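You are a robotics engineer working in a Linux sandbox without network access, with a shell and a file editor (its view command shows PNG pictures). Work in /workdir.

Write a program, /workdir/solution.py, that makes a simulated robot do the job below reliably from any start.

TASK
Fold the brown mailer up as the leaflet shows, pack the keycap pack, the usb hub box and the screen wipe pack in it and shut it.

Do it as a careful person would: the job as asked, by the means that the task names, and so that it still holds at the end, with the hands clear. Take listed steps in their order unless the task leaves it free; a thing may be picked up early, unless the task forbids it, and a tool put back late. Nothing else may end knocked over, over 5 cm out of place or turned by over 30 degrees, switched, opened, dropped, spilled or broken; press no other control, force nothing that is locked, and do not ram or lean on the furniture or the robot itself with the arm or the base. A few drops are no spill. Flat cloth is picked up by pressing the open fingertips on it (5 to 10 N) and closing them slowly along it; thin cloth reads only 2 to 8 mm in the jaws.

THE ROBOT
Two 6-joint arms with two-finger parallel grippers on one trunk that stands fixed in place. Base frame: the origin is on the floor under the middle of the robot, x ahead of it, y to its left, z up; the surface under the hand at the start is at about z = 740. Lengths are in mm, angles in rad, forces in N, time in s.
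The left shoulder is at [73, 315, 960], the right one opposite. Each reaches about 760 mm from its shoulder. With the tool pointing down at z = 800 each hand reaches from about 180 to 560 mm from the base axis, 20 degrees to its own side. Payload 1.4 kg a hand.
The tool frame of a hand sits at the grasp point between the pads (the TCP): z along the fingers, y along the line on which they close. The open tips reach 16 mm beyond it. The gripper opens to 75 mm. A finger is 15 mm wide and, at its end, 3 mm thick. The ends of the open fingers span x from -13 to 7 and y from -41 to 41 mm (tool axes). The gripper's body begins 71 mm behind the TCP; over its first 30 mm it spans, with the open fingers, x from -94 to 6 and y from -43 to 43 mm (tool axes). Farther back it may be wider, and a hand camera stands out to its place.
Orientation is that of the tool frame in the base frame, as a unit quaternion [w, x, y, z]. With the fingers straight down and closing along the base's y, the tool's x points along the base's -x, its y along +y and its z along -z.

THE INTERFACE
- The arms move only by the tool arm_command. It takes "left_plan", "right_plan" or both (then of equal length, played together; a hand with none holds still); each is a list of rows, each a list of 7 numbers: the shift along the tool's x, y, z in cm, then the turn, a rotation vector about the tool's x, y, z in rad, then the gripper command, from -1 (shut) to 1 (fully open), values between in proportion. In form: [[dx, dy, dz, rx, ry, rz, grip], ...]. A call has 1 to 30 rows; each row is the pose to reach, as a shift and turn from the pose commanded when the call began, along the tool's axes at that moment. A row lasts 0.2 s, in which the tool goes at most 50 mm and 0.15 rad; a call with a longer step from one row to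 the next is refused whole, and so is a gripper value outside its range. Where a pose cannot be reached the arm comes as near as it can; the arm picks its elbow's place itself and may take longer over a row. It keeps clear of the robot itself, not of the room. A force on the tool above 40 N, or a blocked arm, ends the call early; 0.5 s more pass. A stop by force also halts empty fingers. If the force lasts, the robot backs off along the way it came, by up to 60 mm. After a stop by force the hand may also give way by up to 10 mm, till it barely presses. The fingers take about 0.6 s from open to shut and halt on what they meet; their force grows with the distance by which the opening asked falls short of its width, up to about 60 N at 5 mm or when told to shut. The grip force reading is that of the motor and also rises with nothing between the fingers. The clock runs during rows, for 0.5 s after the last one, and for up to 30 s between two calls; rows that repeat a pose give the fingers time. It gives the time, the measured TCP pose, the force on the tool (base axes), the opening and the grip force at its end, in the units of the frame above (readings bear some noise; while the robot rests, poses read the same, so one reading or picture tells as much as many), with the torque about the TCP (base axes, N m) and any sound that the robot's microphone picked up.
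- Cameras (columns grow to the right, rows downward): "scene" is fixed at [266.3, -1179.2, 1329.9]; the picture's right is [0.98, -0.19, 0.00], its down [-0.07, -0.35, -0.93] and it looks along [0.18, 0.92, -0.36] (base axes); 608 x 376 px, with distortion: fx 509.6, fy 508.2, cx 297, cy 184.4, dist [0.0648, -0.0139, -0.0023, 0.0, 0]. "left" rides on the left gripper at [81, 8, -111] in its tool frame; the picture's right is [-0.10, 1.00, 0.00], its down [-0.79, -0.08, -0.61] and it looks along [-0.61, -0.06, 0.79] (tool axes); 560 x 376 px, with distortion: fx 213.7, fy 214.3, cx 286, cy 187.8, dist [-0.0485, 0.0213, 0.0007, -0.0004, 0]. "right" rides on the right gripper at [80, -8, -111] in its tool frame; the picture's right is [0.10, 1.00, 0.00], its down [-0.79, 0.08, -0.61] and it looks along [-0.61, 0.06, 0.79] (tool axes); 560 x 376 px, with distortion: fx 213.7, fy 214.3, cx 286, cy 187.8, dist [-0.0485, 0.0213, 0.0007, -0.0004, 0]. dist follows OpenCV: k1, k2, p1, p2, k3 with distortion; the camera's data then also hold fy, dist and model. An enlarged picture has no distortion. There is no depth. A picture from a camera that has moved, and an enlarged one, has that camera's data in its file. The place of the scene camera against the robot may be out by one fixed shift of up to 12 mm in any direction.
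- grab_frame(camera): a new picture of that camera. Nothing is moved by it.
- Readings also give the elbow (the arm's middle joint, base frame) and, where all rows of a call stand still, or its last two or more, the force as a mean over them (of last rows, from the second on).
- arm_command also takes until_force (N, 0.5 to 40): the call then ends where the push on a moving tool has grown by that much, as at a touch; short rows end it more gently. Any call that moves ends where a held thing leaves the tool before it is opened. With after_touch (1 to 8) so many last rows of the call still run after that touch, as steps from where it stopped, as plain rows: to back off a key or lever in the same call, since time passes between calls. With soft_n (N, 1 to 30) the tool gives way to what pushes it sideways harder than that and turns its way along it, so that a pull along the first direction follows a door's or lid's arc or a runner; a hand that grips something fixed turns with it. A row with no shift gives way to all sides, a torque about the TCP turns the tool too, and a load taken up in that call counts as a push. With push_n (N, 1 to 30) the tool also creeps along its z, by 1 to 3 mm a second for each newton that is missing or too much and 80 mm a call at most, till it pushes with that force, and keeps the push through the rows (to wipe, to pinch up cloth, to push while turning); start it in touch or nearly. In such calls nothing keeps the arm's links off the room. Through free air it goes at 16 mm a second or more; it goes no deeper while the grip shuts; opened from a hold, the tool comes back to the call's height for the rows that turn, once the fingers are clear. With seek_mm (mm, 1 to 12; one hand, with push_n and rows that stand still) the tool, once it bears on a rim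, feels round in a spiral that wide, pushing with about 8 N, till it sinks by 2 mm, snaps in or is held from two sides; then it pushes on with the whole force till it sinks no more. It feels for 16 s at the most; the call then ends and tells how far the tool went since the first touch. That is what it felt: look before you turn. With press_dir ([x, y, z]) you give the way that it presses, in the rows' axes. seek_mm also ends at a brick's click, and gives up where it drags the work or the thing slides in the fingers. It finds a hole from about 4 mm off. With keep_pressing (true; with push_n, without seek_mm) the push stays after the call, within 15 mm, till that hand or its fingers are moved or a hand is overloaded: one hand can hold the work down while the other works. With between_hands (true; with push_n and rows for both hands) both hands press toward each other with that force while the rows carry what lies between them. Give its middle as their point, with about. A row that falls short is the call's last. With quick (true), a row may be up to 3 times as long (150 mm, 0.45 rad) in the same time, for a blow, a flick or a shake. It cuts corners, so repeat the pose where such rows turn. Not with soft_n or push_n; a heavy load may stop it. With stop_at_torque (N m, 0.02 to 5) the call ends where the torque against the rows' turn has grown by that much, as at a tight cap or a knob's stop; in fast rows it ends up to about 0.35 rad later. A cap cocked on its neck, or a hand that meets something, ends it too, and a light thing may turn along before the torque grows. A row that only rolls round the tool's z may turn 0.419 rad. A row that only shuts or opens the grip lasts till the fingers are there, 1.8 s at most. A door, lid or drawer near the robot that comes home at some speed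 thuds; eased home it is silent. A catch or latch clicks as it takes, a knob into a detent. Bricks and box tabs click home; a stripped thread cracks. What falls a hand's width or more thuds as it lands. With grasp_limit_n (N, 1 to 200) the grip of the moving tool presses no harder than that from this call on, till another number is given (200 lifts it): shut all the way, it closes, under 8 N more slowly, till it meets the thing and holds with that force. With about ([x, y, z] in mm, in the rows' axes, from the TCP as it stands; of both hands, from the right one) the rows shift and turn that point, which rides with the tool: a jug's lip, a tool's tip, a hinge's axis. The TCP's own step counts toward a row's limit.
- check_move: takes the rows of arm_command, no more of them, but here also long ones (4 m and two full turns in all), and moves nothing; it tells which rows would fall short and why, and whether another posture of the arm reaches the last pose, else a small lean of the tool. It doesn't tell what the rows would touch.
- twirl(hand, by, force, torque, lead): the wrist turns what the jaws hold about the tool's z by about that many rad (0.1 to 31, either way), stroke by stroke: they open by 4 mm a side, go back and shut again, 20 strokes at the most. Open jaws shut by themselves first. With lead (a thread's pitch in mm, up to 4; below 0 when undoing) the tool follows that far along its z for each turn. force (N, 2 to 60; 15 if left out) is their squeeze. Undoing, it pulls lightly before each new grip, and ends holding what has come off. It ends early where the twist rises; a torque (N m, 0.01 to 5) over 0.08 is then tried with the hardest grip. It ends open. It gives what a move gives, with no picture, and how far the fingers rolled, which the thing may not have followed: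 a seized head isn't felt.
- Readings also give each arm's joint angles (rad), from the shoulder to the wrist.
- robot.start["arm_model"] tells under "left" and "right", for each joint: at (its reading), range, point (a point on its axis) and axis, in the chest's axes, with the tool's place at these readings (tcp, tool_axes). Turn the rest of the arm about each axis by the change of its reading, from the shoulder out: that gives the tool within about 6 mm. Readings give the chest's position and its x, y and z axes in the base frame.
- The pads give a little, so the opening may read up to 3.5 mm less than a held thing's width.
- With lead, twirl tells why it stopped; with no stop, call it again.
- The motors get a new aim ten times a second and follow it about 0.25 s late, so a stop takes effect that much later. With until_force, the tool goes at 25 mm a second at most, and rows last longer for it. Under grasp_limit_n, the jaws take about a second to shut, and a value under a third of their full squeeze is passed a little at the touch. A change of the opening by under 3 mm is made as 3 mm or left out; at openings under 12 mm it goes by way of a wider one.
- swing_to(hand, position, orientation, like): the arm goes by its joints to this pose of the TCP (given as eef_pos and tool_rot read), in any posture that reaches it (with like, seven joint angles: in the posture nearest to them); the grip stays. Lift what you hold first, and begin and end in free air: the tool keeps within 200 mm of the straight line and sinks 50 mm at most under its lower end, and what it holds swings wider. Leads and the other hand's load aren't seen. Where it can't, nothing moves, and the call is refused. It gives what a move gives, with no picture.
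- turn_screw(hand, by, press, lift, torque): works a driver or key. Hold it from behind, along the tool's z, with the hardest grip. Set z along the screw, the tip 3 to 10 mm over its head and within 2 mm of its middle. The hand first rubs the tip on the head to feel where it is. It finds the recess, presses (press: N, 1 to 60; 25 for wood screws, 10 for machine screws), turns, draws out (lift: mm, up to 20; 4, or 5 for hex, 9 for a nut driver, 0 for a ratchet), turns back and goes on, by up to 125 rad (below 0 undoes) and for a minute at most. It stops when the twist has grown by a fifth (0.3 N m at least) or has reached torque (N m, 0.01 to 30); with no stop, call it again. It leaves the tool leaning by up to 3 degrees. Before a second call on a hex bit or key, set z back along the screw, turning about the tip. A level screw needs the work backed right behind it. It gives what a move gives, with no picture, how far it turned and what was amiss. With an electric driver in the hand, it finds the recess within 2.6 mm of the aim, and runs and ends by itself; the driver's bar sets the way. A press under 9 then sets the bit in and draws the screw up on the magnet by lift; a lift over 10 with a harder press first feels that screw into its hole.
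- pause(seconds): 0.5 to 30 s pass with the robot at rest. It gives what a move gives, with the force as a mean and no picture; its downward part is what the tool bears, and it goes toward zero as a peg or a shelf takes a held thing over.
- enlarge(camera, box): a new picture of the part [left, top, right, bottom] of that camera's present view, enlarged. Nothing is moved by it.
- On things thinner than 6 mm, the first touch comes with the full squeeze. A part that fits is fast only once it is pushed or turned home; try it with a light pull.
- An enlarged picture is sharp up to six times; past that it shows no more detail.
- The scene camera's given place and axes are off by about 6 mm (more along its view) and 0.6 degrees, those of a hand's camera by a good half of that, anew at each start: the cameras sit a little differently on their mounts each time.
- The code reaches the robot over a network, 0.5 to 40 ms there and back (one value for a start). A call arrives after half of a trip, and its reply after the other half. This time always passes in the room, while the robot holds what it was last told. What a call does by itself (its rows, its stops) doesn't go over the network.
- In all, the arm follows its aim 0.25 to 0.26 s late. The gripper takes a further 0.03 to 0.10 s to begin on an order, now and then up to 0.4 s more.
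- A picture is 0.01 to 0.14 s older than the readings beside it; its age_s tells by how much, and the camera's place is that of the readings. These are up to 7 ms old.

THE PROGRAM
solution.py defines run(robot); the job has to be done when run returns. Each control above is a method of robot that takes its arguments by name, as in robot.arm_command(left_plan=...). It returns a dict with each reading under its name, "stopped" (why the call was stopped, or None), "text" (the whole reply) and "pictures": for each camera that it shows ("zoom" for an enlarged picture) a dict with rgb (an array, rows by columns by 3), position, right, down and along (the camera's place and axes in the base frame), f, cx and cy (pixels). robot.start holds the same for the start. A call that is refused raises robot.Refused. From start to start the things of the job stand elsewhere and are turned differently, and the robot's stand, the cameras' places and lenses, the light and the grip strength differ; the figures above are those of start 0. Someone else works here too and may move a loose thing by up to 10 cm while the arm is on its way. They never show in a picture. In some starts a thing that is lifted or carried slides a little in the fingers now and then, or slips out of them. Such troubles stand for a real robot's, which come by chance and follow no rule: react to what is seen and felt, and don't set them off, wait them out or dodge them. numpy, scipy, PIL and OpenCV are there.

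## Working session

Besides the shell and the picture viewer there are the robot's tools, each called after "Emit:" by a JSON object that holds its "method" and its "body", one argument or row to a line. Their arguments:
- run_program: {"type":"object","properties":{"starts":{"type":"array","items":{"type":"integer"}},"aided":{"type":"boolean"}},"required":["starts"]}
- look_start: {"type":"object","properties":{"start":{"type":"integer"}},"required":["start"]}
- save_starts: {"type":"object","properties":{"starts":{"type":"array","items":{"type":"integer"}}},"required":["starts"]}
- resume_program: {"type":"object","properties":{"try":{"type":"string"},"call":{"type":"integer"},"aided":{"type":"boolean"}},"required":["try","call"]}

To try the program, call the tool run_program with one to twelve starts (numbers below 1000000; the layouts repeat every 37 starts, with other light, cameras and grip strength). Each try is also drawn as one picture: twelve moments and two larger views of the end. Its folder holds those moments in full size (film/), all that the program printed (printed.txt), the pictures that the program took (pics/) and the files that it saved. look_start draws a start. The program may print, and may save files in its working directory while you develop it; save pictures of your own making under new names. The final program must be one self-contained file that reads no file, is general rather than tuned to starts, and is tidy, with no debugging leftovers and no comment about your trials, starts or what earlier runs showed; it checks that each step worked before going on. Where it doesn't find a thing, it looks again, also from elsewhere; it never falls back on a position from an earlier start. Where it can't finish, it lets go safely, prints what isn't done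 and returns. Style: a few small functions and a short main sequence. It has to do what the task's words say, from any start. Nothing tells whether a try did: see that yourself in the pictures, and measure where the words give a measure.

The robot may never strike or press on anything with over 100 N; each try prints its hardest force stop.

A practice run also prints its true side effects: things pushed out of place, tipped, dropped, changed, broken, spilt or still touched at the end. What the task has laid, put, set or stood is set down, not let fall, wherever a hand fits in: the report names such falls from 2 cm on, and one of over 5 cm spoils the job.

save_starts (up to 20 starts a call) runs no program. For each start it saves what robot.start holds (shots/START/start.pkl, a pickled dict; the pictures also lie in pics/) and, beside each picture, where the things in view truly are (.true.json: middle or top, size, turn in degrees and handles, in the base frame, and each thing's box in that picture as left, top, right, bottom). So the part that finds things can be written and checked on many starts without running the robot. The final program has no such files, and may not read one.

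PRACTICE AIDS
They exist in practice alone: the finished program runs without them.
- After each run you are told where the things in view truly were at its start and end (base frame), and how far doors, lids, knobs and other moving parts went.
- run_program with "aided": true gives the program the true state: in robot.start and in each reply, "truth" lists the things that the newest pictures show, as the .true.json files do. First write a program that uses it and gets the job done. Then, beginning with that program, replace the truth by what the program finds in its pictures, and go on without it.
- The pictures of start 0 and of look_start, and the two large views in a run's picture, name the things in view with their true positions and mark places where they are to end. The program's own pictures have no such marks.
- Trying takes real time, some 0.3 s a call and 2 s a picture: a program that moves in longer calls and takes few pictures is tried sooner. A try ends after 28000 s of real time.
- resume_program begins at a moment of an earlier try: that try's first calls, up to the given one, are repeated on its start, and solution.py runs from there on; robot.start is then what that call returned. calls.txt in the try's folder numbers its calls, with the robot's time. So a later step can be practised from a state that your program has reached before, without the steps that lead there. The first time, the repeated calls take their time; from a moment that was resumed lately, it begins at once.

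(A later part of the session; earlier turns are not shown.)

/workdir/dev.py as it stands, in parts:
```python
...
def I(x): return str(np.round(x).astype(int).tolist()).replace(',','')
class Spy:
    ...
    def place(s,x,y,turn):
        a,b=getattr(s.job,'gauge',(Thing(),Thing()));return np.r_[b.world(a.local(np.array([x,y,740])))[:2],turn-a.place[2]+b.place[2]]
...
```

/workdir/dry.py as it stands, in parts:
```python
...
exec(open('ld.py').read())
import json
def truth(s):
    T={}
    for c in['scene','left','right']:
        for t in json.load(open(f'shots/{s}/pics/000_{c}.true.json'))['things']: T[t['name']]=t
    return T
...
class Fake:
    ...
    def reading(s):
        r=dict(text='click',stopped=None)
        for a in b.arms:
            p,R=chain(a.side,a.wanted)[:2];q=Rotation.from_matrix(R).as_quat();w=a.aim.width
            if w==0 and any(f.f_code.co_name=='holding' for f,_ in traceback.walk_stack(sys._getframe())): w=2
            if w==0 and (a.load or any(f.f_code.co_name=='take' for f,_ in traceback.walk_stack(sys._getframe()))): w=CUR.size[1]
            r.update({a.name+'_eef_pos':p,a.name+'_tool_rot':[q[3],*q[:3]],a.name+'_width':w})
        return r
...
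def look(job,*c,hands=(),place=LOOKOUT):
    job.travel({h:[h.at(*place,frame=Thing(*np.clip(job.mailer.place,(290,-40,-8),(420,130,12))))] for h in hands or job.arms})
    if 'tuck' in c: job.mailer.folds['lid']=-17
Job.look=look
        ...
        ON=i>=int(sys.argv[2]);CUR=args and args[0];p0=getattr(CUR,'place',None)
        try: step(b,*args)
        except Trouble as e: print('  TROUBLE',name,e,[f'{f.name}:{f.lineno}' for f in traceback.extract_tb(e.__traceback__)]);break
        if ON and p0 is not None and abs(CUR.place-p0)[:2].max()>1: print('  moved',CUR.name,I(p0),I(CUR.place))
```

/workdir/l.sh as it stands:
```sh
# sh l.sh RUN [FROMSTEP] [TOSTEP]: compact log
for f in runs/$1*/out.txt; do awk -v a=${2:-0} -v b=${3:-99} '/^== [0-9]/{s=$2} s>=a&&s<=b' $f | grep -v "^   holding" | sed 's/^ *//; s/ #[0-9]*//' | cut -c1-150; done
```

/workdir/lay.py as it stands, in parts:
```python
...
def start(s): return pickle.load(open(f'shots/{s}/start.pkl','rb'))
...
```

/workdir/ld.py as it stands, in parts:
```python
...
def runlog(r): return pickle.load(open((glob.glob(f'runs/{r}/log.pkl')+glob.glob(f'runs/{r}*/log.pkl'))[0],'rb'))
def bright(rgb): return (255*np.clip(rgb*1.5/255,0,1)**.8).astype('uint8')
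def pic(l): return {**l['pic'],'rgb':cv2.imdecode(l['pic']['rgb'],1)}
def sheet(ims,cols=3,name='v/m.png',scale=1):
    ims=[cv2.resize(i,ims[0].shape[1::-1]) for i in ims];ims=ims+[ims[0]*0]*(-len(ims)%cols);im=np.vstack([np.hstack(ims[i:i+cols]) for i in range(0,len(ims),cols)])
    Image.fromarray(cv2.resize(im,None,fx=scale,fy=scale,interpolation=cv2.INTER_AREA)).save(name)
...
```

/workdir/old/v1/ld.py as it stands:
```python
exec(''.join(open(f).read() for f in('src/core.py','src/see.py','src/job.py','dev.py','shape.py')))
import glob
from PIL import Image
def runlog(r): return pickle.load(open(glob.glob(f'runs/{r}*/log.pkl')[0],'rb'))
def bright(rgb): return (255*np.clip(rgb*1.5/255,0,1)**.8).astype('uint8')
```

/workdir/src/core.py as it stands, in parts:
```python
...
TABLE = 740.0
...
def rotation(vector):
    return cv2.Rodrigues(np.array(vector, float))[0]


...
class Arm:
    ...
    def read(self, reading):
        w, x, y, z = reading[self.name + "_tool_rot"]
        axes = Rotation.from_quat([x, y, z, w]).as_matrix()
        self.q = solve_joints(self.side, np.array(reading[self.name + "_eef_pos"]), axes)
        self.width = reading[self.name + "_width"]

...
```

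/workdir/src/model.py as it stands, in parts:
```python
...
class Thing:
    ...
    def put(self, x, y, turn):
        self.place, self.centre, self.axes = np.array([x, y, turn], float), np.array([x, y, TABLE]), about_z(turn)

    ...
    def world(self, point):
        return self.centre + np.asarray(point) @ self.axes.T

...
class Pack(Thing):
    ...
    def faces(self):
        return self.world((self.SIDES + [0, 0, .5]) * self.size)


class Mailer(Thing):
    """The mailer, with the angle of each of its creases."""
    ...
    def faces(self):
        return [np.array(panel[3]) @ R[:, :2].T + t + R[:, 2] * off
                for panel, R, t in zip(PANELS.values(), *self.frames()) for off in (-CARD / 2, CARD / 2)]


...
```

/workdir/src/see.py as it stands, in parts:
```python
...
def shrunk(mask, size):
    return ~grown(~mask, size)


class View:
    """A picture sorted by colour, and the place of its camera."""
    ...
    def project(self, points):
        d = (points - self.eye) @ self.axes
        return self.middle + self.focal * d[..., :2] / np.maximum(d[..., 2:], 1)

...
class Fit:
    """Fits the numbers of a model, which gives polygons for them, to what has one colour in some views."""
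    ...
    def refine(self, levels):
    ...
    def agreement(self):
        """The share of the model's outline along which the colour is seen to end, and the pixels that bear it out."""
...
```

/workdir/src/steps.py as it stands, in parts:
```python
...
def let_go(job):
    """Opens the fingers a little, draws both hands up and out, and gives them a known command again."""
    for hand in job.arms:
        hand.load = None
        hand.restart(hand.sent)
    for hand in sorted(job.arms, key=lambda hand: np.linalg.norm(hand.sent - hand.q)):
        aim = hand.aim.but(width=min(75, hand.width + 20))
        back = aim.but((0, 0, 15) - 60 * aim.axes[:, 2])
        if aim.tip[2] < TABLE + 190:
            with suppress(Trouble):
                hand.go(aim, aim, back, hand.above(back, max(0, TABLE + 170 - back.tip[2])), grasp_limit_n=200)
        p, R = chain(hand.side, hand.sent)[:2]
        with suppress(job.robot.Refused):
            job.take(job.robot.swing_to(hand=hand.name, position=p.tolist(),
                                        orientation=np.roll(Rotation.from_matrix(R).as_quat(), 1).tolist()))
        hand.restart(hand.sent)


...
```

```bash
cd /workdir && sh l.sh 074
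```

```text
== 6 stand the back wall up call 149 t=296
look l [366 2 3] a=0.91 err[-0. 2.4 0.1] F=85(84) B=36(32) Lid=2(6)
push_back L[187 95 112]e[-2 -1 -1]w69 R[-3 -182 5]e[-3 -2 -1]w68 M[0 -2 0]
push_back L[-50 86 52]e[9 -3 5]w69f9 B=139 lbe=-4 lw=2 rbe=-4
fold_back L[-53 87 49]e[6 -3 2]w69 B=142 F=83 lbe=-11 lw=1 rbe=-11
wait L[-53 87 49]e[6 -3 1]w69 M[-1 -2 0] lbe=-12 rbe=-12
fold_back L[85 109 169]e[1 -1 2]w69 B=84 lbe=-1 Lid=9 rbe=-1
look l [367 1 3] a=0.94 err[2. 1. 0.2] F=83(83) B=85(84) Lid=8(9)
== 7 fold the ears in call 169 t=347
look l [369 -3 3] a=0.93 err[ 0.9 -1.4 0.1] F=89(91) B=83(82) Lid=7(8)
fold_ear L[105 149 44]e[0 1 -1]w0 R[-56 -56 41]e[2 -6 -2]w3 M[-1 1 0]
fold_ear L[39 57 34]e[0 -1 1]w0 B=69 F=92 lbe=144
wait L[39 57 33]e[0 -1 0]w0 R[-56 -56 41]e[2 -5 -2]w3
fold_ear L[7 141 102]e[4 -1 2]w0 lbe=86
fold_ear L[-106 149 45]e[-2 0 0]w0
fold_ear L[-32 65 33]e[0 2 0]w0 lfe=148
wait
fold_ear L[-2 138 103]e[2 -4 3]w0 lfe=88
look l [369 -3 3] a=0.95 err[ 0.9 -0.9 0. ] F=89(92) B=71(69) Lid=5(8) lfe=85(88) lbe=85(86)
== 8 fold the ears in call 211 t=431
look r [367 -3 4] a=0.97 err[-0.2 -1.1 0.2] F=89(91) B=70(69) Lid=7(7)
fold_ear L[-53 58 42]e[1 3 -1]w3 R[103 -150 44]e[-1 -2 -1]w0 M[0 1 0]
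fold_ear R[40 -57 34]e[1 1 1]w0 Lid=7 rbe=145
wait R[39 -57 33]e[0 1 0]w0
fold_ear L[-53 58 42]e[1 2 -1]w3 R[7 -142 103]e[4 0 3]w0 rbe=86
fold_ear L[-53 58 42]e[1 3 -1]w3 R[-105 -150 45]e[0 -1 0]w0
fold_ear R[-31 -62 34]e[1 1 1]w0 M[1 1 0] rfe=146
wait
fold_ear R[-4 -141 102]e[0 1 2]w0 rfe=87
look r [367 -2 3] a=0.97 err[-1.4 -0.4 -0.1] F=90(91) B=69(69) Lid=7(7) rfe=85(87) rbe=85(86)
== 9 roll the side walls in call 253 t=515
look r [363 -3 3] a=0.97 err[-2.8 -0.6 -0.2] F=90(91) Lid=7(7)
nudge_back L[-53 57 41]e[0 2 -2]w3 R[110 -171 124]e[-2 -1 -1]w0 M[3 1 0]
nudge_back L[-53 56 41]e[0 2 -2]w3 R[22 -170 151]e[2 0 1]w0 B=84
look r [366 -2 3] a=0.97 err[-0.4 0. -0.1] F=89(91) B=85(84) Lid=7(7)
pry L[-55 56 41]e[1 2 -2]w3 R[-7 -208 31]e[-2 1 -1]w49 M[0 -1 0]
pry R[-9 -209 7]e[-4 -2 -1]w49
pry R[-9 -200 7]e[-4 -1 -1]w49
pry
pry R[-8 -180 66]e[-3 -10 -5]w49 M[0 0 0] ri=16 rt=36
wait R[-8 -178 69]e[-3 -8 -3]w49 M[0 0 1] rt=38
pry R[-5 -209 52]e[0 -2 -1]w49 ri=5 rt=20
look r [366 -2 4] a=0.94 err[ 0.6 -0.2 -0.2] F=89(91) B=86(84) Lid=8(7) rt=25(20)
roll_side L[-55 57 41]e[1 1 -2]w3 R[-7 -233 53]e[-2 -1 -1]w0 M[-1 0 0]
roll_side R[-8 -216 11]e[-3 -2 -2]w0
! STOPPED 280 stopped in row 29 (right hand): the held thing left the tool; the commanded pose is now the measured one
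roll_side L[-56 56 42]e[0 1 -1]w3f23 R[15 -88 17]e[3 0 3]w16 M[0 0 0] B=85 F=90 rbe=89 rfe=90 ri=100 ro=89 rt=73
latch_side L[-56 57 41]e[0 2 -2]w3 R[17 -91 22]e[1 -1 0]w11.5 B=84 rbe=90 ri=108 ro=90 rt=70
! STOPPED 283 stopped in row 6 (right hand): the held thing left the tool; the commanded pose is now the measured one
latch_side L[-55 56 42]e[1 1 -1]w3f20 R[16 -90 22]e[0 0 0]w10.7 ri=109 rt=69
! STOPPED 285 stopped in row 10 (right hand): the held thing left the tool; the commanded pose is now the measured one
latch_side L[-56 58 41]e[1 3 -2]w3f24 R[15 -93 18]e[-1 -3 -4]w10.4 M[-2 -1 -1]/1 F=91 ri=110
! STOPPED 287 stopped in row 5 (right hand): the held thing left the tool; the commanded pose is now the measured one
latch_side L[-57 58 40]e[-1 2 -3]w3f22 R[14 -93 20]e[-2 -3 -2]w10.4 M[-1 -1 0] F=90
! 289 heard: click, click
latch_side L[-57 58 40]e[-1 2 -3]w3 R[11 -92 19]e[-5 -2 -3]w10.4 B=88 ri=91 rt=90
latch_side R[-33 -84 91]e[1 1 1]w30 rt=89
== 10 roll the side walls in call 291 t=606
look l [367 -3 4] a=0.92 err[1.4 0.2 0.1] F=89(91) B=89(88) Lid=6(7) rfe=90(90) rbe=90(90) ro=90(90) rt=90(89) ri=90(91)
pry L[-9 215 31]e[-4 6 -2]w49 R[-59 -54 43]e[-2 0 0]w3 M[-1 0 0]
pry L[-11 214 6]e[-6 7 -2]w49 R[-59 -54 43]e[-1 0 0]w3
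pry L[-10 200 6]e[-5 1 -2]w49 R[-59 -55 43]e[-1 0 0]w3
pry R[-59 -54 43]e[-1 0 0]w3
pry L[-9 189 59]e[-4 19 -12]w49 R[-59 -55 43]e[-1 -1 0]w3 M[-1 0 -1] li=15 lo=4 lt=20
wait L[-9 183 62]e[-4 13 -9]w49 R[-59 -55 43]e[-1 0 0]w3 lo=0 lt=33
pry L[-7 212 49]e[-2 5 -4]w49 R[-59 -54 43]e[-1 0 0]w3 li=1 lo=1 lt=16
look l [367 -4 4] a=0.91 err[ 1.3 -2.4 0.4] F=89(91) B=89(88) lt=16(16)
roll_side L[-10 243 46]e[-5 5 -3]w0 R[-58 -53 43]e[-1 0 0]w3 M[-1 2 0]
roll_side L[-11 223 5]e[-6 4 -2]w0 R[-58 -52 43]e[-1 0 0]w3
! STOPPED 313 stopped in row 30 (left hand): the held thing left the tool; the commanded pose is now the measured one
roll_side L[14 89 15]e[2 1 1]w17 R[-58 -53 43]e[0 0 0]w3f23 M[-1 2 -1] lbe=90 lfe=90 li=99 lo=89 lt=73
latch_side L[14 92 23]e[-2 2 1]w10.7 R[-57 -52 43]e[0 0 0]w3 li=102 lo=90 lt=77
! 316 heard: click, click
latch_side L[12 93 20]e[-4 3 -2]w10.7 M[-1 2 0] B=89 li=94 lt=86
latch_side L[-34 84 91]e[0 -1 1]w30 R[-57 -52 43]e[0 1 0]w3
== 11 fold the tuck flap call 318 t=677
look l [367 -2 4] a=0.93 err[1.1 0.9 0.4] F=90(91) Lid=8(7) lfe=90(90) lbe=90(90) lo=90(90) lt=90(86) li=90(94)
fold L[43 114 189]e[1 4 -3]w40 R[-57 -60 42]e[0 -3 -1]w3 M[-1 0 0]
fold L[40 58 190]e[-2 0 -1]w40
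fold L[113 56 155]e[-1 -2 3]w2 M[0 -1 -1] B=85 Lid=-32 T=110
wait
fold L[82 132 181]e[1 2 0]w30 R[-57 -59 42]e[0 -3 -1]w3 B=89 T=64
look l [367 -4 3] a=0.93 err[ 0.5 -1.1 -0.5] B=89(89) Lid=-16(-16) T=63(64)
== 12 fold the lid's wings call 336 t=716
look l [370 -6 3] a=0.92 err[2. 1.2 0.1] F=90(90) B=90(89) Lid=-16(-15)
fold L[121 159 86]e[-1 2 -3]w50 R[-59 -54 44]e[0 -1 1]w3 M[-2 -1 0]
fold L[62 61 111]e[3 -1 2]w50 R[-58 -53 44]e[1 0 1]w3 M[-1 -1 0] B=90 lw=127 Lid=-16
! STOPPED 354 stopped in row 5 (left hand): the held thing left the tool; the commanded pose is now the measured one
fold L[67 56 105]e[3 8 -1]w10.4 R[-56 -53 44]e[3 -1 1]w3f23 M[2 -2 -2] B=91 lw=167 Lid=-14 rt=88
fold L[10 156 122]e[-4 -1 2]w50 R[-56 -53 44]e[4 0 1]w3 B=90 lw=92
look l [371 -10 1] a=0.96 err[-0.7 -1.7 -0.3] B=90(90) Lid=-13(-13) T=59(63) lw=84(92)
fold L[24 120 115]e[3 -2 0]w50 R[-54 -52 44]e[4 0 1]w3 M[1 2 0] B=91
fold L[58 62 112]e[2 0 2]w50 lw=128
! STOPPED 370 stopped in row 7 (left hand): the held thing left the tool; the commanded pose is now the measured one
fold L[71 56 113]e[10 8 6]w10.4 R[-54 -52 45]e[5 -1 2]w3f24 M[3 1 0]/1 B=90 F=91 lw=167 Lid=-16 T=47
wait L[71 56 112]e[10 8 5]w10.7 R[-53 -53 44]e[5 -1 1]w3 M[3 1 -1]/1 F=90 lw=166
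fold L[9 156 116]e[-1 -1 -1]w50 R[-53 -51 44]e[5 0 1]w3 M[3 1 0] B=91 lw=99
look l [373 -10 0] a=0.95 err[-0.6 -0.8 -0.6] B=90(91) Lid=-11(-12) T=59(47) lw=91(99)
== 13 fold the lid's wings call 377 t=781
look r [372 -10 0] a=0.97 err[ 0.4 -1.1 -0.2] B=90(91) Lid=-10(-12) T=56(56)
fold L[-55 57 42]e[0 2 -1]w3 R[117 -160 92]e[-2 -3 -4]w50 M[0 1 0]
fold L[-56 56 42]e[0 1 -1]w3 R[57 -61 109]e[3 0 0]w50 M[0 0 0] B=90 F=91 Lid=-14 rw=128
! STOPPED 395 stopped in row 7 (right hand): the held thing left the tool; the commanded pose is now the measured one
fold L[-55 57 43]e[1 2 0]w3f23 R[64 -55 110]e[4 -7 3]w12.9 M[2 1 1]/1 Lid=-12 rw=162
fold L[-54 56 42]e[1 1 -1]w3 R[6 -155 116]e[-2 2 1]w50 M[2 1 1] B=91 rw=93
look r [374 -8 1] a=0.96 err[ 0.2 0.6 -0.5] B=90(91) Lid=-11(-11) T=57(56) rw=88(93)
== 14 pack the screen wipe pack call 402 t=820
look 0 [374 -9 0] a=0.94 err[ 0.2 0.2 -0.5] B=90(91) Lid=-11(-11) T=58(57)
locate screen True [450 -301 10] err[-3.1 -0.6  0.4]
locate screen True [450 -301 11] err[-2.9 -0.8  0.8]
take L[-34 147 199]e[-4 -4 -1]w0 R[75 -293 8]e[2 0 1]w73 M[0 0 1]
take R[75 -293 7]e[1 0 0]w49 scr[77 -293 8]9/0
wait
put_in R[75 -293 48]e[1 0 1]w49 scr[76 -293 49]9/1
put_in R[-24 -39 76]e[-4 -1 -1]w49 scr[-24 -37 77]-1/13
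put_in R[5 -46 20]e[1 1 5]w49 scr[5 -43 21]-2/14
release R[4 -48 13]e[0 -1 -2]w56 scr[4 -44 11]-2/0
put_in R[-59 -29 110]e[-4 -3 -5]w56 scr[3 -45 11]-1/0
== 15 pack the keycap pack call 427 t=858
look 0 [374 -9 1] a=0.94 err[ 0.3 0.2 -0.2] F=90(91) B=91(91) Lid=-11(-11) T=59(57)
locate keycap True [531 462 -83] err[-0.9 -1.8 -0. ]
locate keycap True [530 462 -83] err[-2.2 -1.5  0.1]
take L[162 471 8]e[0 2 1]w74 R[-32 -150 198]e[-1 0 -2]w0 M[0 0 0]
take L[163 468 6]e[1 -1 -1]w47
wait L[163 468 6]e[1 -1 -1]w44 key[165 470 9]-83/0
put_in L[164 466 45]e[2 -3 -2]w44 key[166 468 48]-83/0
put_in L[-25 44 74]e[-5 3 -2]w44 key[-24 43 77]0/15
put_in L[5 48 17]e[1 -2 2]w44 lw=98 key[6 47 20]0/14
release L[3 51 13]e[-1 1 -2]w51 lw=93 key[5 49 12]0/0
put_in L[-57 26 114]e[-1 -2 -1]w51
== 16 pack the usb hub box call 453 t=901
look 0 [375 -8 1] a=0.94 err[ 0.7 0.7 -0.3] T=58(57)
locate usb hu True [427 408 -14] err[-1.2  1.2 -1.3]
locate usb hu True [426 408 -14] err[-1.6  1.4 -0.7]
take L[54 415 9]e[-3 -1 -2]w73 R[-33 -151 198]e[-3 0 -2]w0 M[-1 -1 0]
take L[60 417 13]e[4 1 2]w47
wait L[60 417 13]e[4 1 2]w39 usb[59 417 9]-15/0
put_in L[61 415 51]e[4 -1 0]w39 usb[59 416 48]-15/0
put_in L[-23 6 77]e[-3 6 -8]w39 usb[-27 5 74]-1/1
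put_in L[4 -1 28]e[0 -1 6]w39f10 scr[16 -45 11]-3/0 usb[0 -3 27]-1/1
release L[5 0 22]e[1 0 0]w46f9 B=90 usb[1 1 21]-1/31
put_in L[-60 4 115]e[-4 4 -9]w46 key[5 51 12]-2/0 usb[0 1 20]-3/25
== 17 shut the lid call 479 t=943
look 0 [374 -8 0] a=0.94 err[ 0.6 0.6 -0.9] F=89(91) B=91(90) Lid=-12(-11) T=59(57)
look l [375 -8 0] a=0.88 err[ 0.7 1.1 -0.6] F=89(91) B=92(90) Lid=-13(-11) T=60(57)
shut L[-31 150 197]e[-1 1 -3]w0 R[-7 -94 68]e[3 -2 -2]w0
== FAIL Trouble('the left arm does not reach') ['run:1360', 'shut:1175', 'travel:587', 'travel:258', 'fine:1333', 'go:248']
```

```bash
cd /workdir
sed -i "s/if w==0 and (a.load/if w==0 and any(f.f_code.co_name=='holding' for f,_ in traceback.walk_stack(sys._getframe())): w=2\n            if w==0 and (a.load/" dry.py; python3 dry.py '[0]' 4 17; sed -n 61,110p xa.py | cut -c1-220
```

```text
start 0
  fold_ear:172 fold_ears:183 8 {'panel': (3.0, 'rail', ('wing', 1), 1, 7)}
  latch_side:243 fold_side:258 13 {'trunk': (-7.52,)}
  holding:77 __enter__:141 fold_side:249 10 {'trunk': (-2.24,)}
  latch_side:239 fold_side:258 14 {'trunk': (5.98,)}
  look:66 look:50 holding:83 9 {'trunk': (-2.05,)}
  fold:271 overfold:22 fold_tuck:278 26 {'panel': (-3.0, 'rail', ('wing', 1), 1, 24)}
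  fold:274 overfold:22 fold_tuck:278 20 {'panel': (-3.0, 'rail', ('wing', 1), 1, 0)}
  fold:296 overfold:22 fold_wing:301 7 {'panel': (-3.0, 'rail', ('wing', 1), 1, 4)}
  put_in:316 26 {'platform': (13.84, -1, 'cam'), 'trunk': (-14.91,)}
  put_in:319 16 {'arms': (6.99, 'rail', 'knob', 15), 'trunk': (-2.28,)}
    E=(5,25,45,65,85,105,125);follow(b,s,[W(e,min(3,e/5)) for e in E],[f'e{e}' for e in E])
    b.go(s,C(35),C(25),C(gap),C(gap),step=6);S.st('squeeze');b.wait(10)
    b.go(s,C(25),C(35),W(125,1),W(105,.5),W(80),W(60,0,60),step=8);S.st('rel');b.mailer.folds['wing',s]=92
    b.go(s,b.at(s,(30,170,125),an,50),step=20);S.st('out',cam(s))
def settle(b,s,aim,n=2):
    a=aim
    for _ in range(n):
        e=aim.tip-b.arms[s].tip()
        if abs(e).max()<1.5: break
        a=a.but(e);b.go(s,a)
    return a.tip-aim.tip
def pack(b,s,name,v,lean,z0=7,z1=10):
    t=S.T[name];c=np.array([*t['centre'][:2],TABLE]);W=t['size'][1];arm=b.arms[s]
    def plan():
        for pitch in(30,36,42,24,48):
            o=[Aim(c+[0,0,z0],about_z(t['yaw']+f)@attitude(s,0,pitch,0),75) for f in(0,180)]
            o=[a for a in o if arm.reaches(a,a.but((0,0,60)))]
            if o: return max(o,key=lambda a:joint_room(arm.joints(a))),pitch
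        raise Trouble('far')
    g,pitch=plan();S.P(name,pitch)
    b.go(s,g.but((0,0,60)),step=30);S.st('over',cam(s)+'!');b.go(s,g.but((0,0,20)),g);settle(b,s,g);S.st('down');g=arm.aim
    b.go(s,*[g.but(width=0)]*7,grasp_limit_n=15);S.st('grip')
    an=(0,min(pitch,36),-lean);P=lambda z,w=0,k=0:b.at(s,np.array([4,v,z])-k*attitude(1,*an)[:,2],an,w)
    b.go(s,g.but((0,0,60),0),b.at(s,(-50,190,130),(0,an[1],0)),step=20);S.st('carry',cam(s)+'!')
    z1+=W/2*sin(lean)
    b.go(s,P(z1+25,0,85),P(z1+25,0,45),step=15);S.st('above',cam(s)+'!');b.go(s,P(z1+8,0,15),P(z1+3));e=settle(b,s,P(z1+3));b.go(s,P(z1).but(e));S.st('in',cam(s)+'!')
    b.go(s,*[P(z1,W+6).but(e)]*3,P(z1,W+6,30).but(e),P(z1+10,W+6,100),grasp_limit_n=200);S.st('out',cam(s)+'!')
    if 'DRY' not in globals(): S.P(name,b.mailer.local(np.array(S.T[name]['centre'])),S.T[name]['yaw']-b.mailer.turn,S.T[name].get('tilt'))
    park(b,s)

def follow(b,s,aims,tags,gain=.7,most=15):
    e=np.zeros(3)
    for a,t in zip(aims,tags):
        b.go(s,a.but(e,push=a.push),step=6);S.st(t+f'{b.mailer.axes.T@e}');e=np.clip(e+gain*(a.tip-b.arms[s].tip()),-most,most)
    return e
def shut(b,s):
    at=b.at;a=at(-s,(-10,91.5,70),(0,20,33));b.go(-s,a.but((0,0,25)),step=25);b.go(-s,a.but((0,0,4)));e=settle(b,-s,a.but((0,0,4)));b.go(-s,a.but(e),a.but(e,push=(0,0,-6)),a.but(e,push=(0,0,-14)));S.st('hold',cam(-s))
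    L0,T0=(-15,60) if 'DRY' in globals() else (now('lid'),now('tuck flap'))
    def K(L,T,N=0,F=0,off=0,r=38):
        A=L+T;return at(s,folded('tuck',(229.5+r,15,-off),T,L,91)+[0,0,3.5*cos(max(0,L-25))],(90,30,0,max(0,L-25)),46,(-N*cos(A)-F*cos(L),0,-F*sin(L)-N*sin(A)),-1)
    b.go(s,at(s,(0,170,225),(90,30,0),46),K(L0,T0,off=25),step=30);b.go(s,K(L0,T0,off=5,r=42));S.st('over')
    P=[(L0,T0,1,0,0,42),(L0+8,T0+15,3,-.8,0,41),(5,90,3.3,0,0,40),(16,93,3.3,.5),(27,96,3.3,.8),(38,102,3.3,1.4),(49,108,3.3,1.9),(57,109,3.3,1.9),(63,109,3,1.9),(69,106,2.5,1.9)]
    e=follow(b,s,[K(*p) for p in P],[f'K{p[0]:.0f},{p[1]:.0f}' for p in P],most=10);S.st('in',[0,0,80,100])
    def D(L,tilt,f=0,w=50): return at(s,folded('lid',(119.6+76,15,0),L,91)+[0,0,3.5],(90,30,0,tilt),w,(0,0,-f),1)
    for p in((70,35,2),(78,15,3),(87,-3,3)): b.go(s,D(*p),step=4);S.st('down')
    a=at(s,(-30,15,69),(90,30,0),20);b.go(s,b.arms[s].aim.but((0,0,25)),a.but((0,0,30)));S.st('free',[0,0,80,100])
    b.go(s,a,a.but(push=(0,0,-5)),step=6);b.wait(8);S.st('pressed');b.go(s,a,a.but((0,0,40)),step=4);b.wait(20);S.st('free')
```

```bash
cd /workdir && cat > t15.py <<'E'
exec(open('ld.py').read())
d=runlog('074');L=[l for l in d['log'] if l['n']>452]
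print([(l['n'],l['cam']) for l in L])
sheet([bright(pic(l)['rgb']) for l in L if l['n'] in(455,457,482,484) or l['n']>485 or 454<l['n']<459][:6],3)
E
python3 t15.py
```

```text
[(456, 'left'), (458, 'right'), (462, 'left'), (465, 'left'), (482, 'left'), (484, 'right'), (492, 'left'), (493, 'scene')]
```

View /workdir/v/m.png

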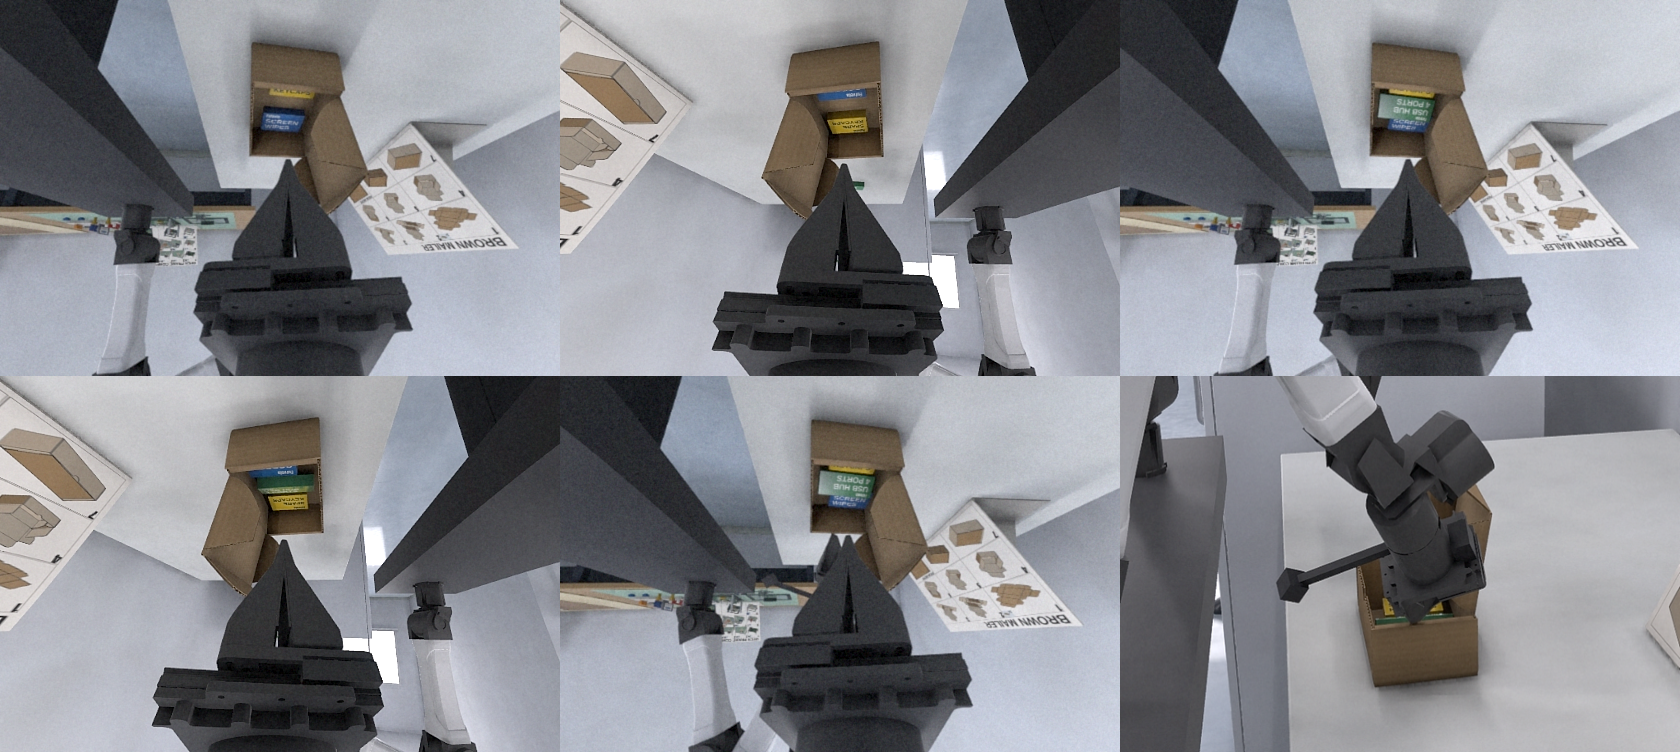

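```bash
cd /workdir && python3 - <<'E'
s=open('dry.py').read()
s=s.replace("        try: step(b,*args)\n","        if i==5 and os.environ.get('SITE'): b.site=np.array(eval(os.environ['SITE']),float);b.mailer.put(*b.site)\n        try: step(b,*args)\n").replace("import json","import json,os")
s=s.replace("job.mailer.folds['lid']=-17","job.mailer.folds['lid']=-13;job.mailer.folds['tuck']=60")
open('dry.py','w').write(s)
E
for s in 375,-10,0 390,-10,-5 390,10,5 350,0,5 350,0,-5; do echo "SITE $s"; SITE=$s python3 dry.py '[0]' 5 17 q | cut -c1-200; done
```

```text
SITE 375,-10,0
start 0
  put_in:316 25 {'arms': (13.07, 'rail', 'knob', 21), 'trunk': (-0.16,)}
  put_in:319 16 {'arms': (6.66, 'rail', 'knob', 15)}
SITE 390,-10,-5
start 0
  TROUBLE fold the lid's wings the left arm does not reach ['<module>:77', 'fold_wing:301', 'overfold:22', 'fold:292', 'travel:44', 'travel:258', 'go:248']
SITE 390,10,5
start 0
  fold:292 overfold:22 fold_wing:301 10 {'room-1': (-0.04, [0.07, 1.3, -1.06, 1.57, 1.03, -1.55], 9)}
  fold:293 overfold:22 fold_wing:301 7 {'room-1': (0.01, [0.08, 1.27, -0.99, 1.53, 1.04, -1.53], 0)}
  put_in:319 16 {'arms': (8.17, 'rail', 'knob', 15)}
  put_in:316 36 {'arms': (14.07, 'knob', 'rail', 32), 'trunk': (-4.35,)}
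SITE 350,0,5
start 0
  latch_side:239 fold_side:258 14 {'trunk': (3.16,)}
  latch_side:243 fold_side:258 13 {'trunk': (-10.78,)}
  holding:77 __enter__:141 fold_side:249 10 {'trunk': (-3.47,)}
  pry:55 lift_side:202 fold_side:253 7 {'trunk': (4.51,)}
  pry:61 lift_side:202 fold_side:253 22 {'trunk': (4.76,)}
  pry:63 lift_side:202 fold_side:253 12 {'trunk': (5.46,)}
  roll_side:222 fold_side:256 9 {'trunk': (-2.79,)}
  roll_side:223 fold_side:256 13 {'trunk': (-4.34,)}
  roll_side:224 fold_side:256 59 {'trunk': (-5.25,)}
  look:66 look:50 holding:83 9 {'platform': (0.89, 1, 'cam'), 'trunk': (-18.9,)}
  put_in:316 26 {'trunk': (-10.69,)}
  put_in:319 16 {'platform': (10.17, -1, 'cam'), 'arms': (6.77, 'rail', 'knob', 15), 'trunk': (-11.39,)}
SITE 350,0,-5
start 0
  pry:55 lift_side:202 fold_side:253 7 {'trunk': (4.94,)}
  pry:61 lift_side:202 fold_side:253 22 {'trunk': (5.7,)}
  pry:63 lift_side:202 fold_side:253 12 {'trunk': (5.99,)}
  roll_side:222 fold_side:256 9 {'trunk': (-2.23,)}
  roll_side:223 fold_side:256 13 {'trunk': (-3.8,)}
  roll_side:224 fold_side:256 59 {'trunk': (-4.49,)}
  latch_side:239 fold_side:258 14 {'trunk': (-7.52,)}
  latch_side:243 fold_side:258 13 {'platform': (-0.95, -1, 'cam'), 'trunk': (-21.28,)}
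  holding:77 __enter__:141 fold_side:249 10 {'platform': (-1.18, -1, 'cam'), 'trunk': (-19.9,)}
  look:66 look:50 holding:83 9 {'trunk': (-0.12,)}
  put_in:316 28 {'platform': (-2.35, -1, 'cam'), 'arms': (12.42, 'rail', 'knob', 24), 'trunk': (-41.7,)}
  put_in:319 16 {'platform': (6.52, -1, 'cam'), 'arms': (10.58, 'rail', 'knob', 15), 'trunk': (-14.63,)}
  holding:82 __enter__:141 shut:334 3 {'trunk': (-1.53,)}
```

```bash
cd /workdir && head -c 1500 lay.py; grep -ln "edge" t*.py c*.py p*.py; python3 - <<'E'
import sys;sys.argv=['','[]',0,0]
exec(open('dry.py').read())
o=[]
for s in range(37):
    t=truth(s)['brown mailer'];m=Mailer(*t['centre'][:2],t['yaw']+90);xs=np.vstack(m.faces())[:,0];o.append((round(xs.min()),s,round(xs.max()),I(m.place)))
print(sorted(o))
E
```

```text
from ld import *
import json
def truth(s):
    T={}
    for c in['scene','left','right']:
        for t in json.load(open(f'shots/{s}/pics/000_{c}.true.json'))['things']: T[t['name']]=t
    return T
def start(s): return pickle.load(open(f'shots/{s}/start.pkl','rb'))
if __name__=='__main__':
  for s in range(37):
    T=truth(s);m=T['brown mailer'];o=f"{s:2} M{m['centre'][0]:.0f},{m['centre'][1]:.0f},{m['yaw']+90:.0f}"
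    for n,sd in(('keycap pack',1),('usb hub box',1),('screen wipe pack',-1)):
        if n not in T: o+=' | ?';continue
        t=T[n];c=np.array([*t['centre'][:2],747]);ok=[]
        for pitch in range(0,70,5):
            for f in(0,180):
                R=about_z(t['yaw']+f)@attitude(sd,0,pitch,0)
                if all(joint_room(solve_joints(sd,c+[0,0,h]-16*R[:,2],R))>.1 for h in(0,40)): ok.append(pitch)
        o+=f" | {c[0]:.0f},{c[1]:.0f} "+(f"{min(ok)}-{max(ok)}" if ok else 'NONE')
    print(o)
[(106, 13, 541, '[252 142 -18]'), (122, 23, 532, '[244 30 -2]'), (143, 12, 551, '[264 27 1]'), (152, 17, 588, '[300 -132 20]'), (155, 3, 576, '[285 -14 -8]'), (158, 18, 594, '[319 189 -32]'), (162, 33, 593, '[302 63 -14]'), (177, 26, 587, '[299 115 -2]'), (178, 5, 609, '[318 34 14]'), (178, 16, 614, '[339 23 -32]'), (182, 25, 619, '[339 -49 -28]'), (192, 22, 631, '[364 -45 -36]'), (193, 8, 620, '[329 48 11]'), (197, 9, 634, '[347 -132 21]'), (200, 1, 638, '[352 75 -23]'), (212, 11, 650, '[367 120 -26]'), (217, 4, 655, '[369 91 -23]'), (229, 10, 667, '[384 -7 26]'), (230, 15, 658, '[367 189 -12]'), (244, 24, 681, '[408 74 33]'), (248, 0, 686, '[417 91 35]'), (255, 21, 685, '[394 -56 -13]'), (256, 20, 694, '[407 30 -22]'), (265, 14, 681, '[391 -1 5]'), (267, 36, 690, '[399 17 9]'), (273, 31, 704, '[413 28 -14]'), (275, 2, 680, '[394 -67 0]'), (275, 32, 713, '[426 -71 22]'), (286, 6, 694, '[407 160 -1]'), (288, 7, 724, '[435 86 19]'), (297, 27, 732, '[443 89 18]'), (297, 29, 737, '[474 -75 38]'), (300, 30, 738, '[451 -116 22]'), (308, 19, 744, '[456 152 20]'), (323, 28, 743, '[452 23 7]'), (327, 34, 764, '[484 17 28]'), (341, 35, 761, '[470 -18 7]')]
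```

```bash
cd /workdir && cat > t16.py <<'E'
import sys;sys.argv=['','[]',0,0]
exec(open('dry.py').read())
ims=[]
for s in (0,21,20,14,36,31,2,32,6,7,27,29,30,19,28,34,35,24):
    t=truth(s)['brown mailer'];m=Mailer(*t['centre'][:2],t['yaw']+90);x0=np.vstack(m.faces())[:,0].min()
    st=pickle.load(open(f'shots/{s}/start.pkl','rb'))
    X,Y=np.meshgrid(np.arange(500,100,-2.),np.arange(300,-300,-2.5),indexing='ij');P=np.stack([X,Y,0*X+740],-1)
    cam=min(('left','right'),key=lambda c:abs(st['pictures'][c]['position'][1]));p=st['pictures'][cam];v=View(p);px=np.float32(v.project(P))
    g=cv2.remap(v.grey,px[...,0],px[...,1],cv2.INTER_LINEAR);d=np.median(abs(g[2:]-g[:-2]),1);d[X[1:-1,0]>x0+5]=0;e=X[1+d.argmax(),0]
    print(s,round(x0),e,round(x0-e),round(m.place[0]-e),end=' | ')
    im=bright(cv2.remap(p['rgb'],px[...,0],px[...,1],cv2.INTER_LINEAR));im[int((500-e)/2),::3]=(255,0,0);cv2.putText(im,str(s),(3,14),0,.5,(255,0,0));ims.append(im)
sheet(ims,6)
E
python3 t16.py
```

```text
0 248 188.0 60 229 | 21 255 236.0 19 158 | 20 256 260.0 -4 147 | 14 265 228.0 37 163 | 36 267 226.0 41 173 | 31 273 234.0 39 179 | 2 275 242.0 33 152 | 32 275 246.0 29 180 | 6 286 280.0 6 127 | 7 288 284.0 4 151 | 27 297 198.0 99 245 | 29 297 218.0 79 256 | 30 300 284.0 16 167 | 19 308 230.0 78 226 | 28 323 156.0 167 296 | 34 327 278.0 49 206 | 35 341 236.0 105 234 | 24 244 188.0 56 220 | 
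```

View /workdir/v/m.png

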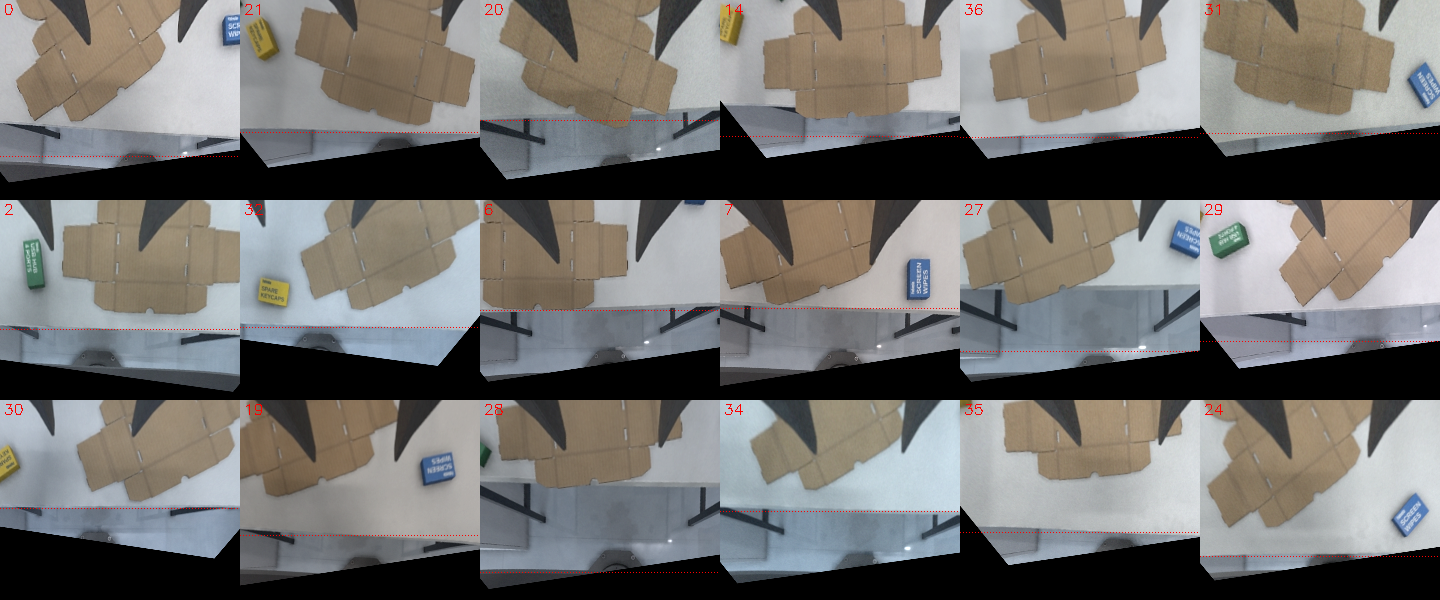

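```bash
cd /workdir
cat > t17.py <<'E'
import sys;sys.argv=['','[]',0,0]
exec(open('dry.py').read())
def edge_profile(views,far):
    xs=np.arange(200,far,2.);ys=np.arange(-240,241,4.)
    grid=np.stack(np.broadcast_arrays(xs[:,None],ys,TABLE),-1);strips=[]
    for v in views:
        px=v.project(grid).transpose(2,0,1)
        strips.append(map_coordinates(np.where(shrunk(v.background,5),np.log(v.grey),np.nan).T,px,order=1,cval=np.nan))
    s=np.hstack(strips);d=s[4:]-s[:-4]
    n=(~np.isnan(d)).sum(1)
    return xs[2:-2],np.array([np.nanmedian(r) if k>20 else 0 for r,k in zip(d,n)]),n
for s in range(37):
    t=truth(s)['brown mailer'];m=Mailer(*t['centre'][:2],t['yaw']+90);st=pickle.load(open(f'shots/{s}/start.pkl','rb'));V=[]
    for c in('left','right'):
        v=View(st['pictures'][c]);centre=m.world((50,0,0));faces=[f-centre for f in m.faces()]
        fit=Fit([v],'brown',lambda x:[centre-x[:3]+f@rotation(x[3:]*.01) for f in faces],np.zeros(6),np.repeat([40,10],3));fit.refine((4,4,3,3,2,2,1,1))
        if fit.agreement()>.85: Rr=rotation(fit.x[3:]*.01);v.eye=centre+Rr@(v.eye-centre+fit.x[:3]);v.axes=Rr@v.axes;V.append(v)
    x,d,n=edge_profile(V,max(230,m.place[0]-60));a=abs(d);e=x[a>.035].max() if (a>.035).any() else 0
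    print(s,len(V),'edge',e,'peak',round(a[abs(x-e)<10].max(),2) if e else '','beyond',round(a[x>e+8].max(),3) if (x>e+8).any() else '',end=' | ')
E
python3 t17.py 2>&1 | tail -5
```

```text
0 2 edge 246.0 peak 0.26 beyond 0.012 | 1 2 edge 282.0 peak 0.05 beyond  | 2 2 edge 244.0 peak 0.28 beyond 0.014 | 3 2 edge 0 peak  beyond 0 | 4 2 edge 0 peak  beyond 0.031 | 5 2 edge 0 peak  beyond 0.017 | 6 2 edge 296.0 peak 0.3 beyond 0.008 | 7 2 edge 294.0 peak 0.26 beyond 0.007 | 8 2 edge 0 peak  beyond 0.017 | 9 2 edge 246.0 peak 0.05 beyond 0.017 | 10 2 edge 246.0 peak 0.21 beyond 0.011 | 11 2 edge 246.0 peak 0.36 beyond 0.008 | 12 2 edge 0 peak  beyond 0.005 | 13 2 edge 0 peak  beyond 0.01 | 14 2 edge 294.0 peak 0.33 beyond 0.015 | 15 2 edge 0 peak  beyond 0.021 | 16 2 edge 224.0 peak 0.04 beyond 0.015 | 17 2 edge 0 peak  beyond 0.031 | 18 2 edge 0 peak  beyond 0.018 | 19 2 edge 244.0 peak 0.27 beyond 0.013 | 20 2 edge 294.0 peak 0.22 beyond 0.013 | 21 2 edge 246.0 peak 0.33 beyond 0.017 | 22 2 edge 244.0 peak 0.28 beyond 0.015 | 23 2 edge 0 peak  beyond 0 | 24 2 edge 0 peak  beyond 0.028 | 25 2 edge 0 peak  beyond 0.028 | 26 2 edge 0 peak  beyond 0.031 | 27 2 edge 346.0 peak 0.36 beyond 0.002 | 28 2 edge 344.0 peak 0.21 beyond 0.007 | 29 2 edge 294.0 peak 0.36 beyond 0.009 | 30 2 edge 294.0 peak 0.34 beyond 0.019 | 31 2 edge 246.0 peak 0.27 beyond 0.021 | 32 2 edge 246.0 peak 0.24 beyond 0.014 | 33 2 edge 0 peak  beyond 0.011 | 34 2 edge 294.0 peak 0.27 beyond 0.022 | 35 2 edge 244.0 peak 0.32 beyond 0.022 | 36 2 edge 246.0 peak 0.24 beyond 0.026 | 
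```

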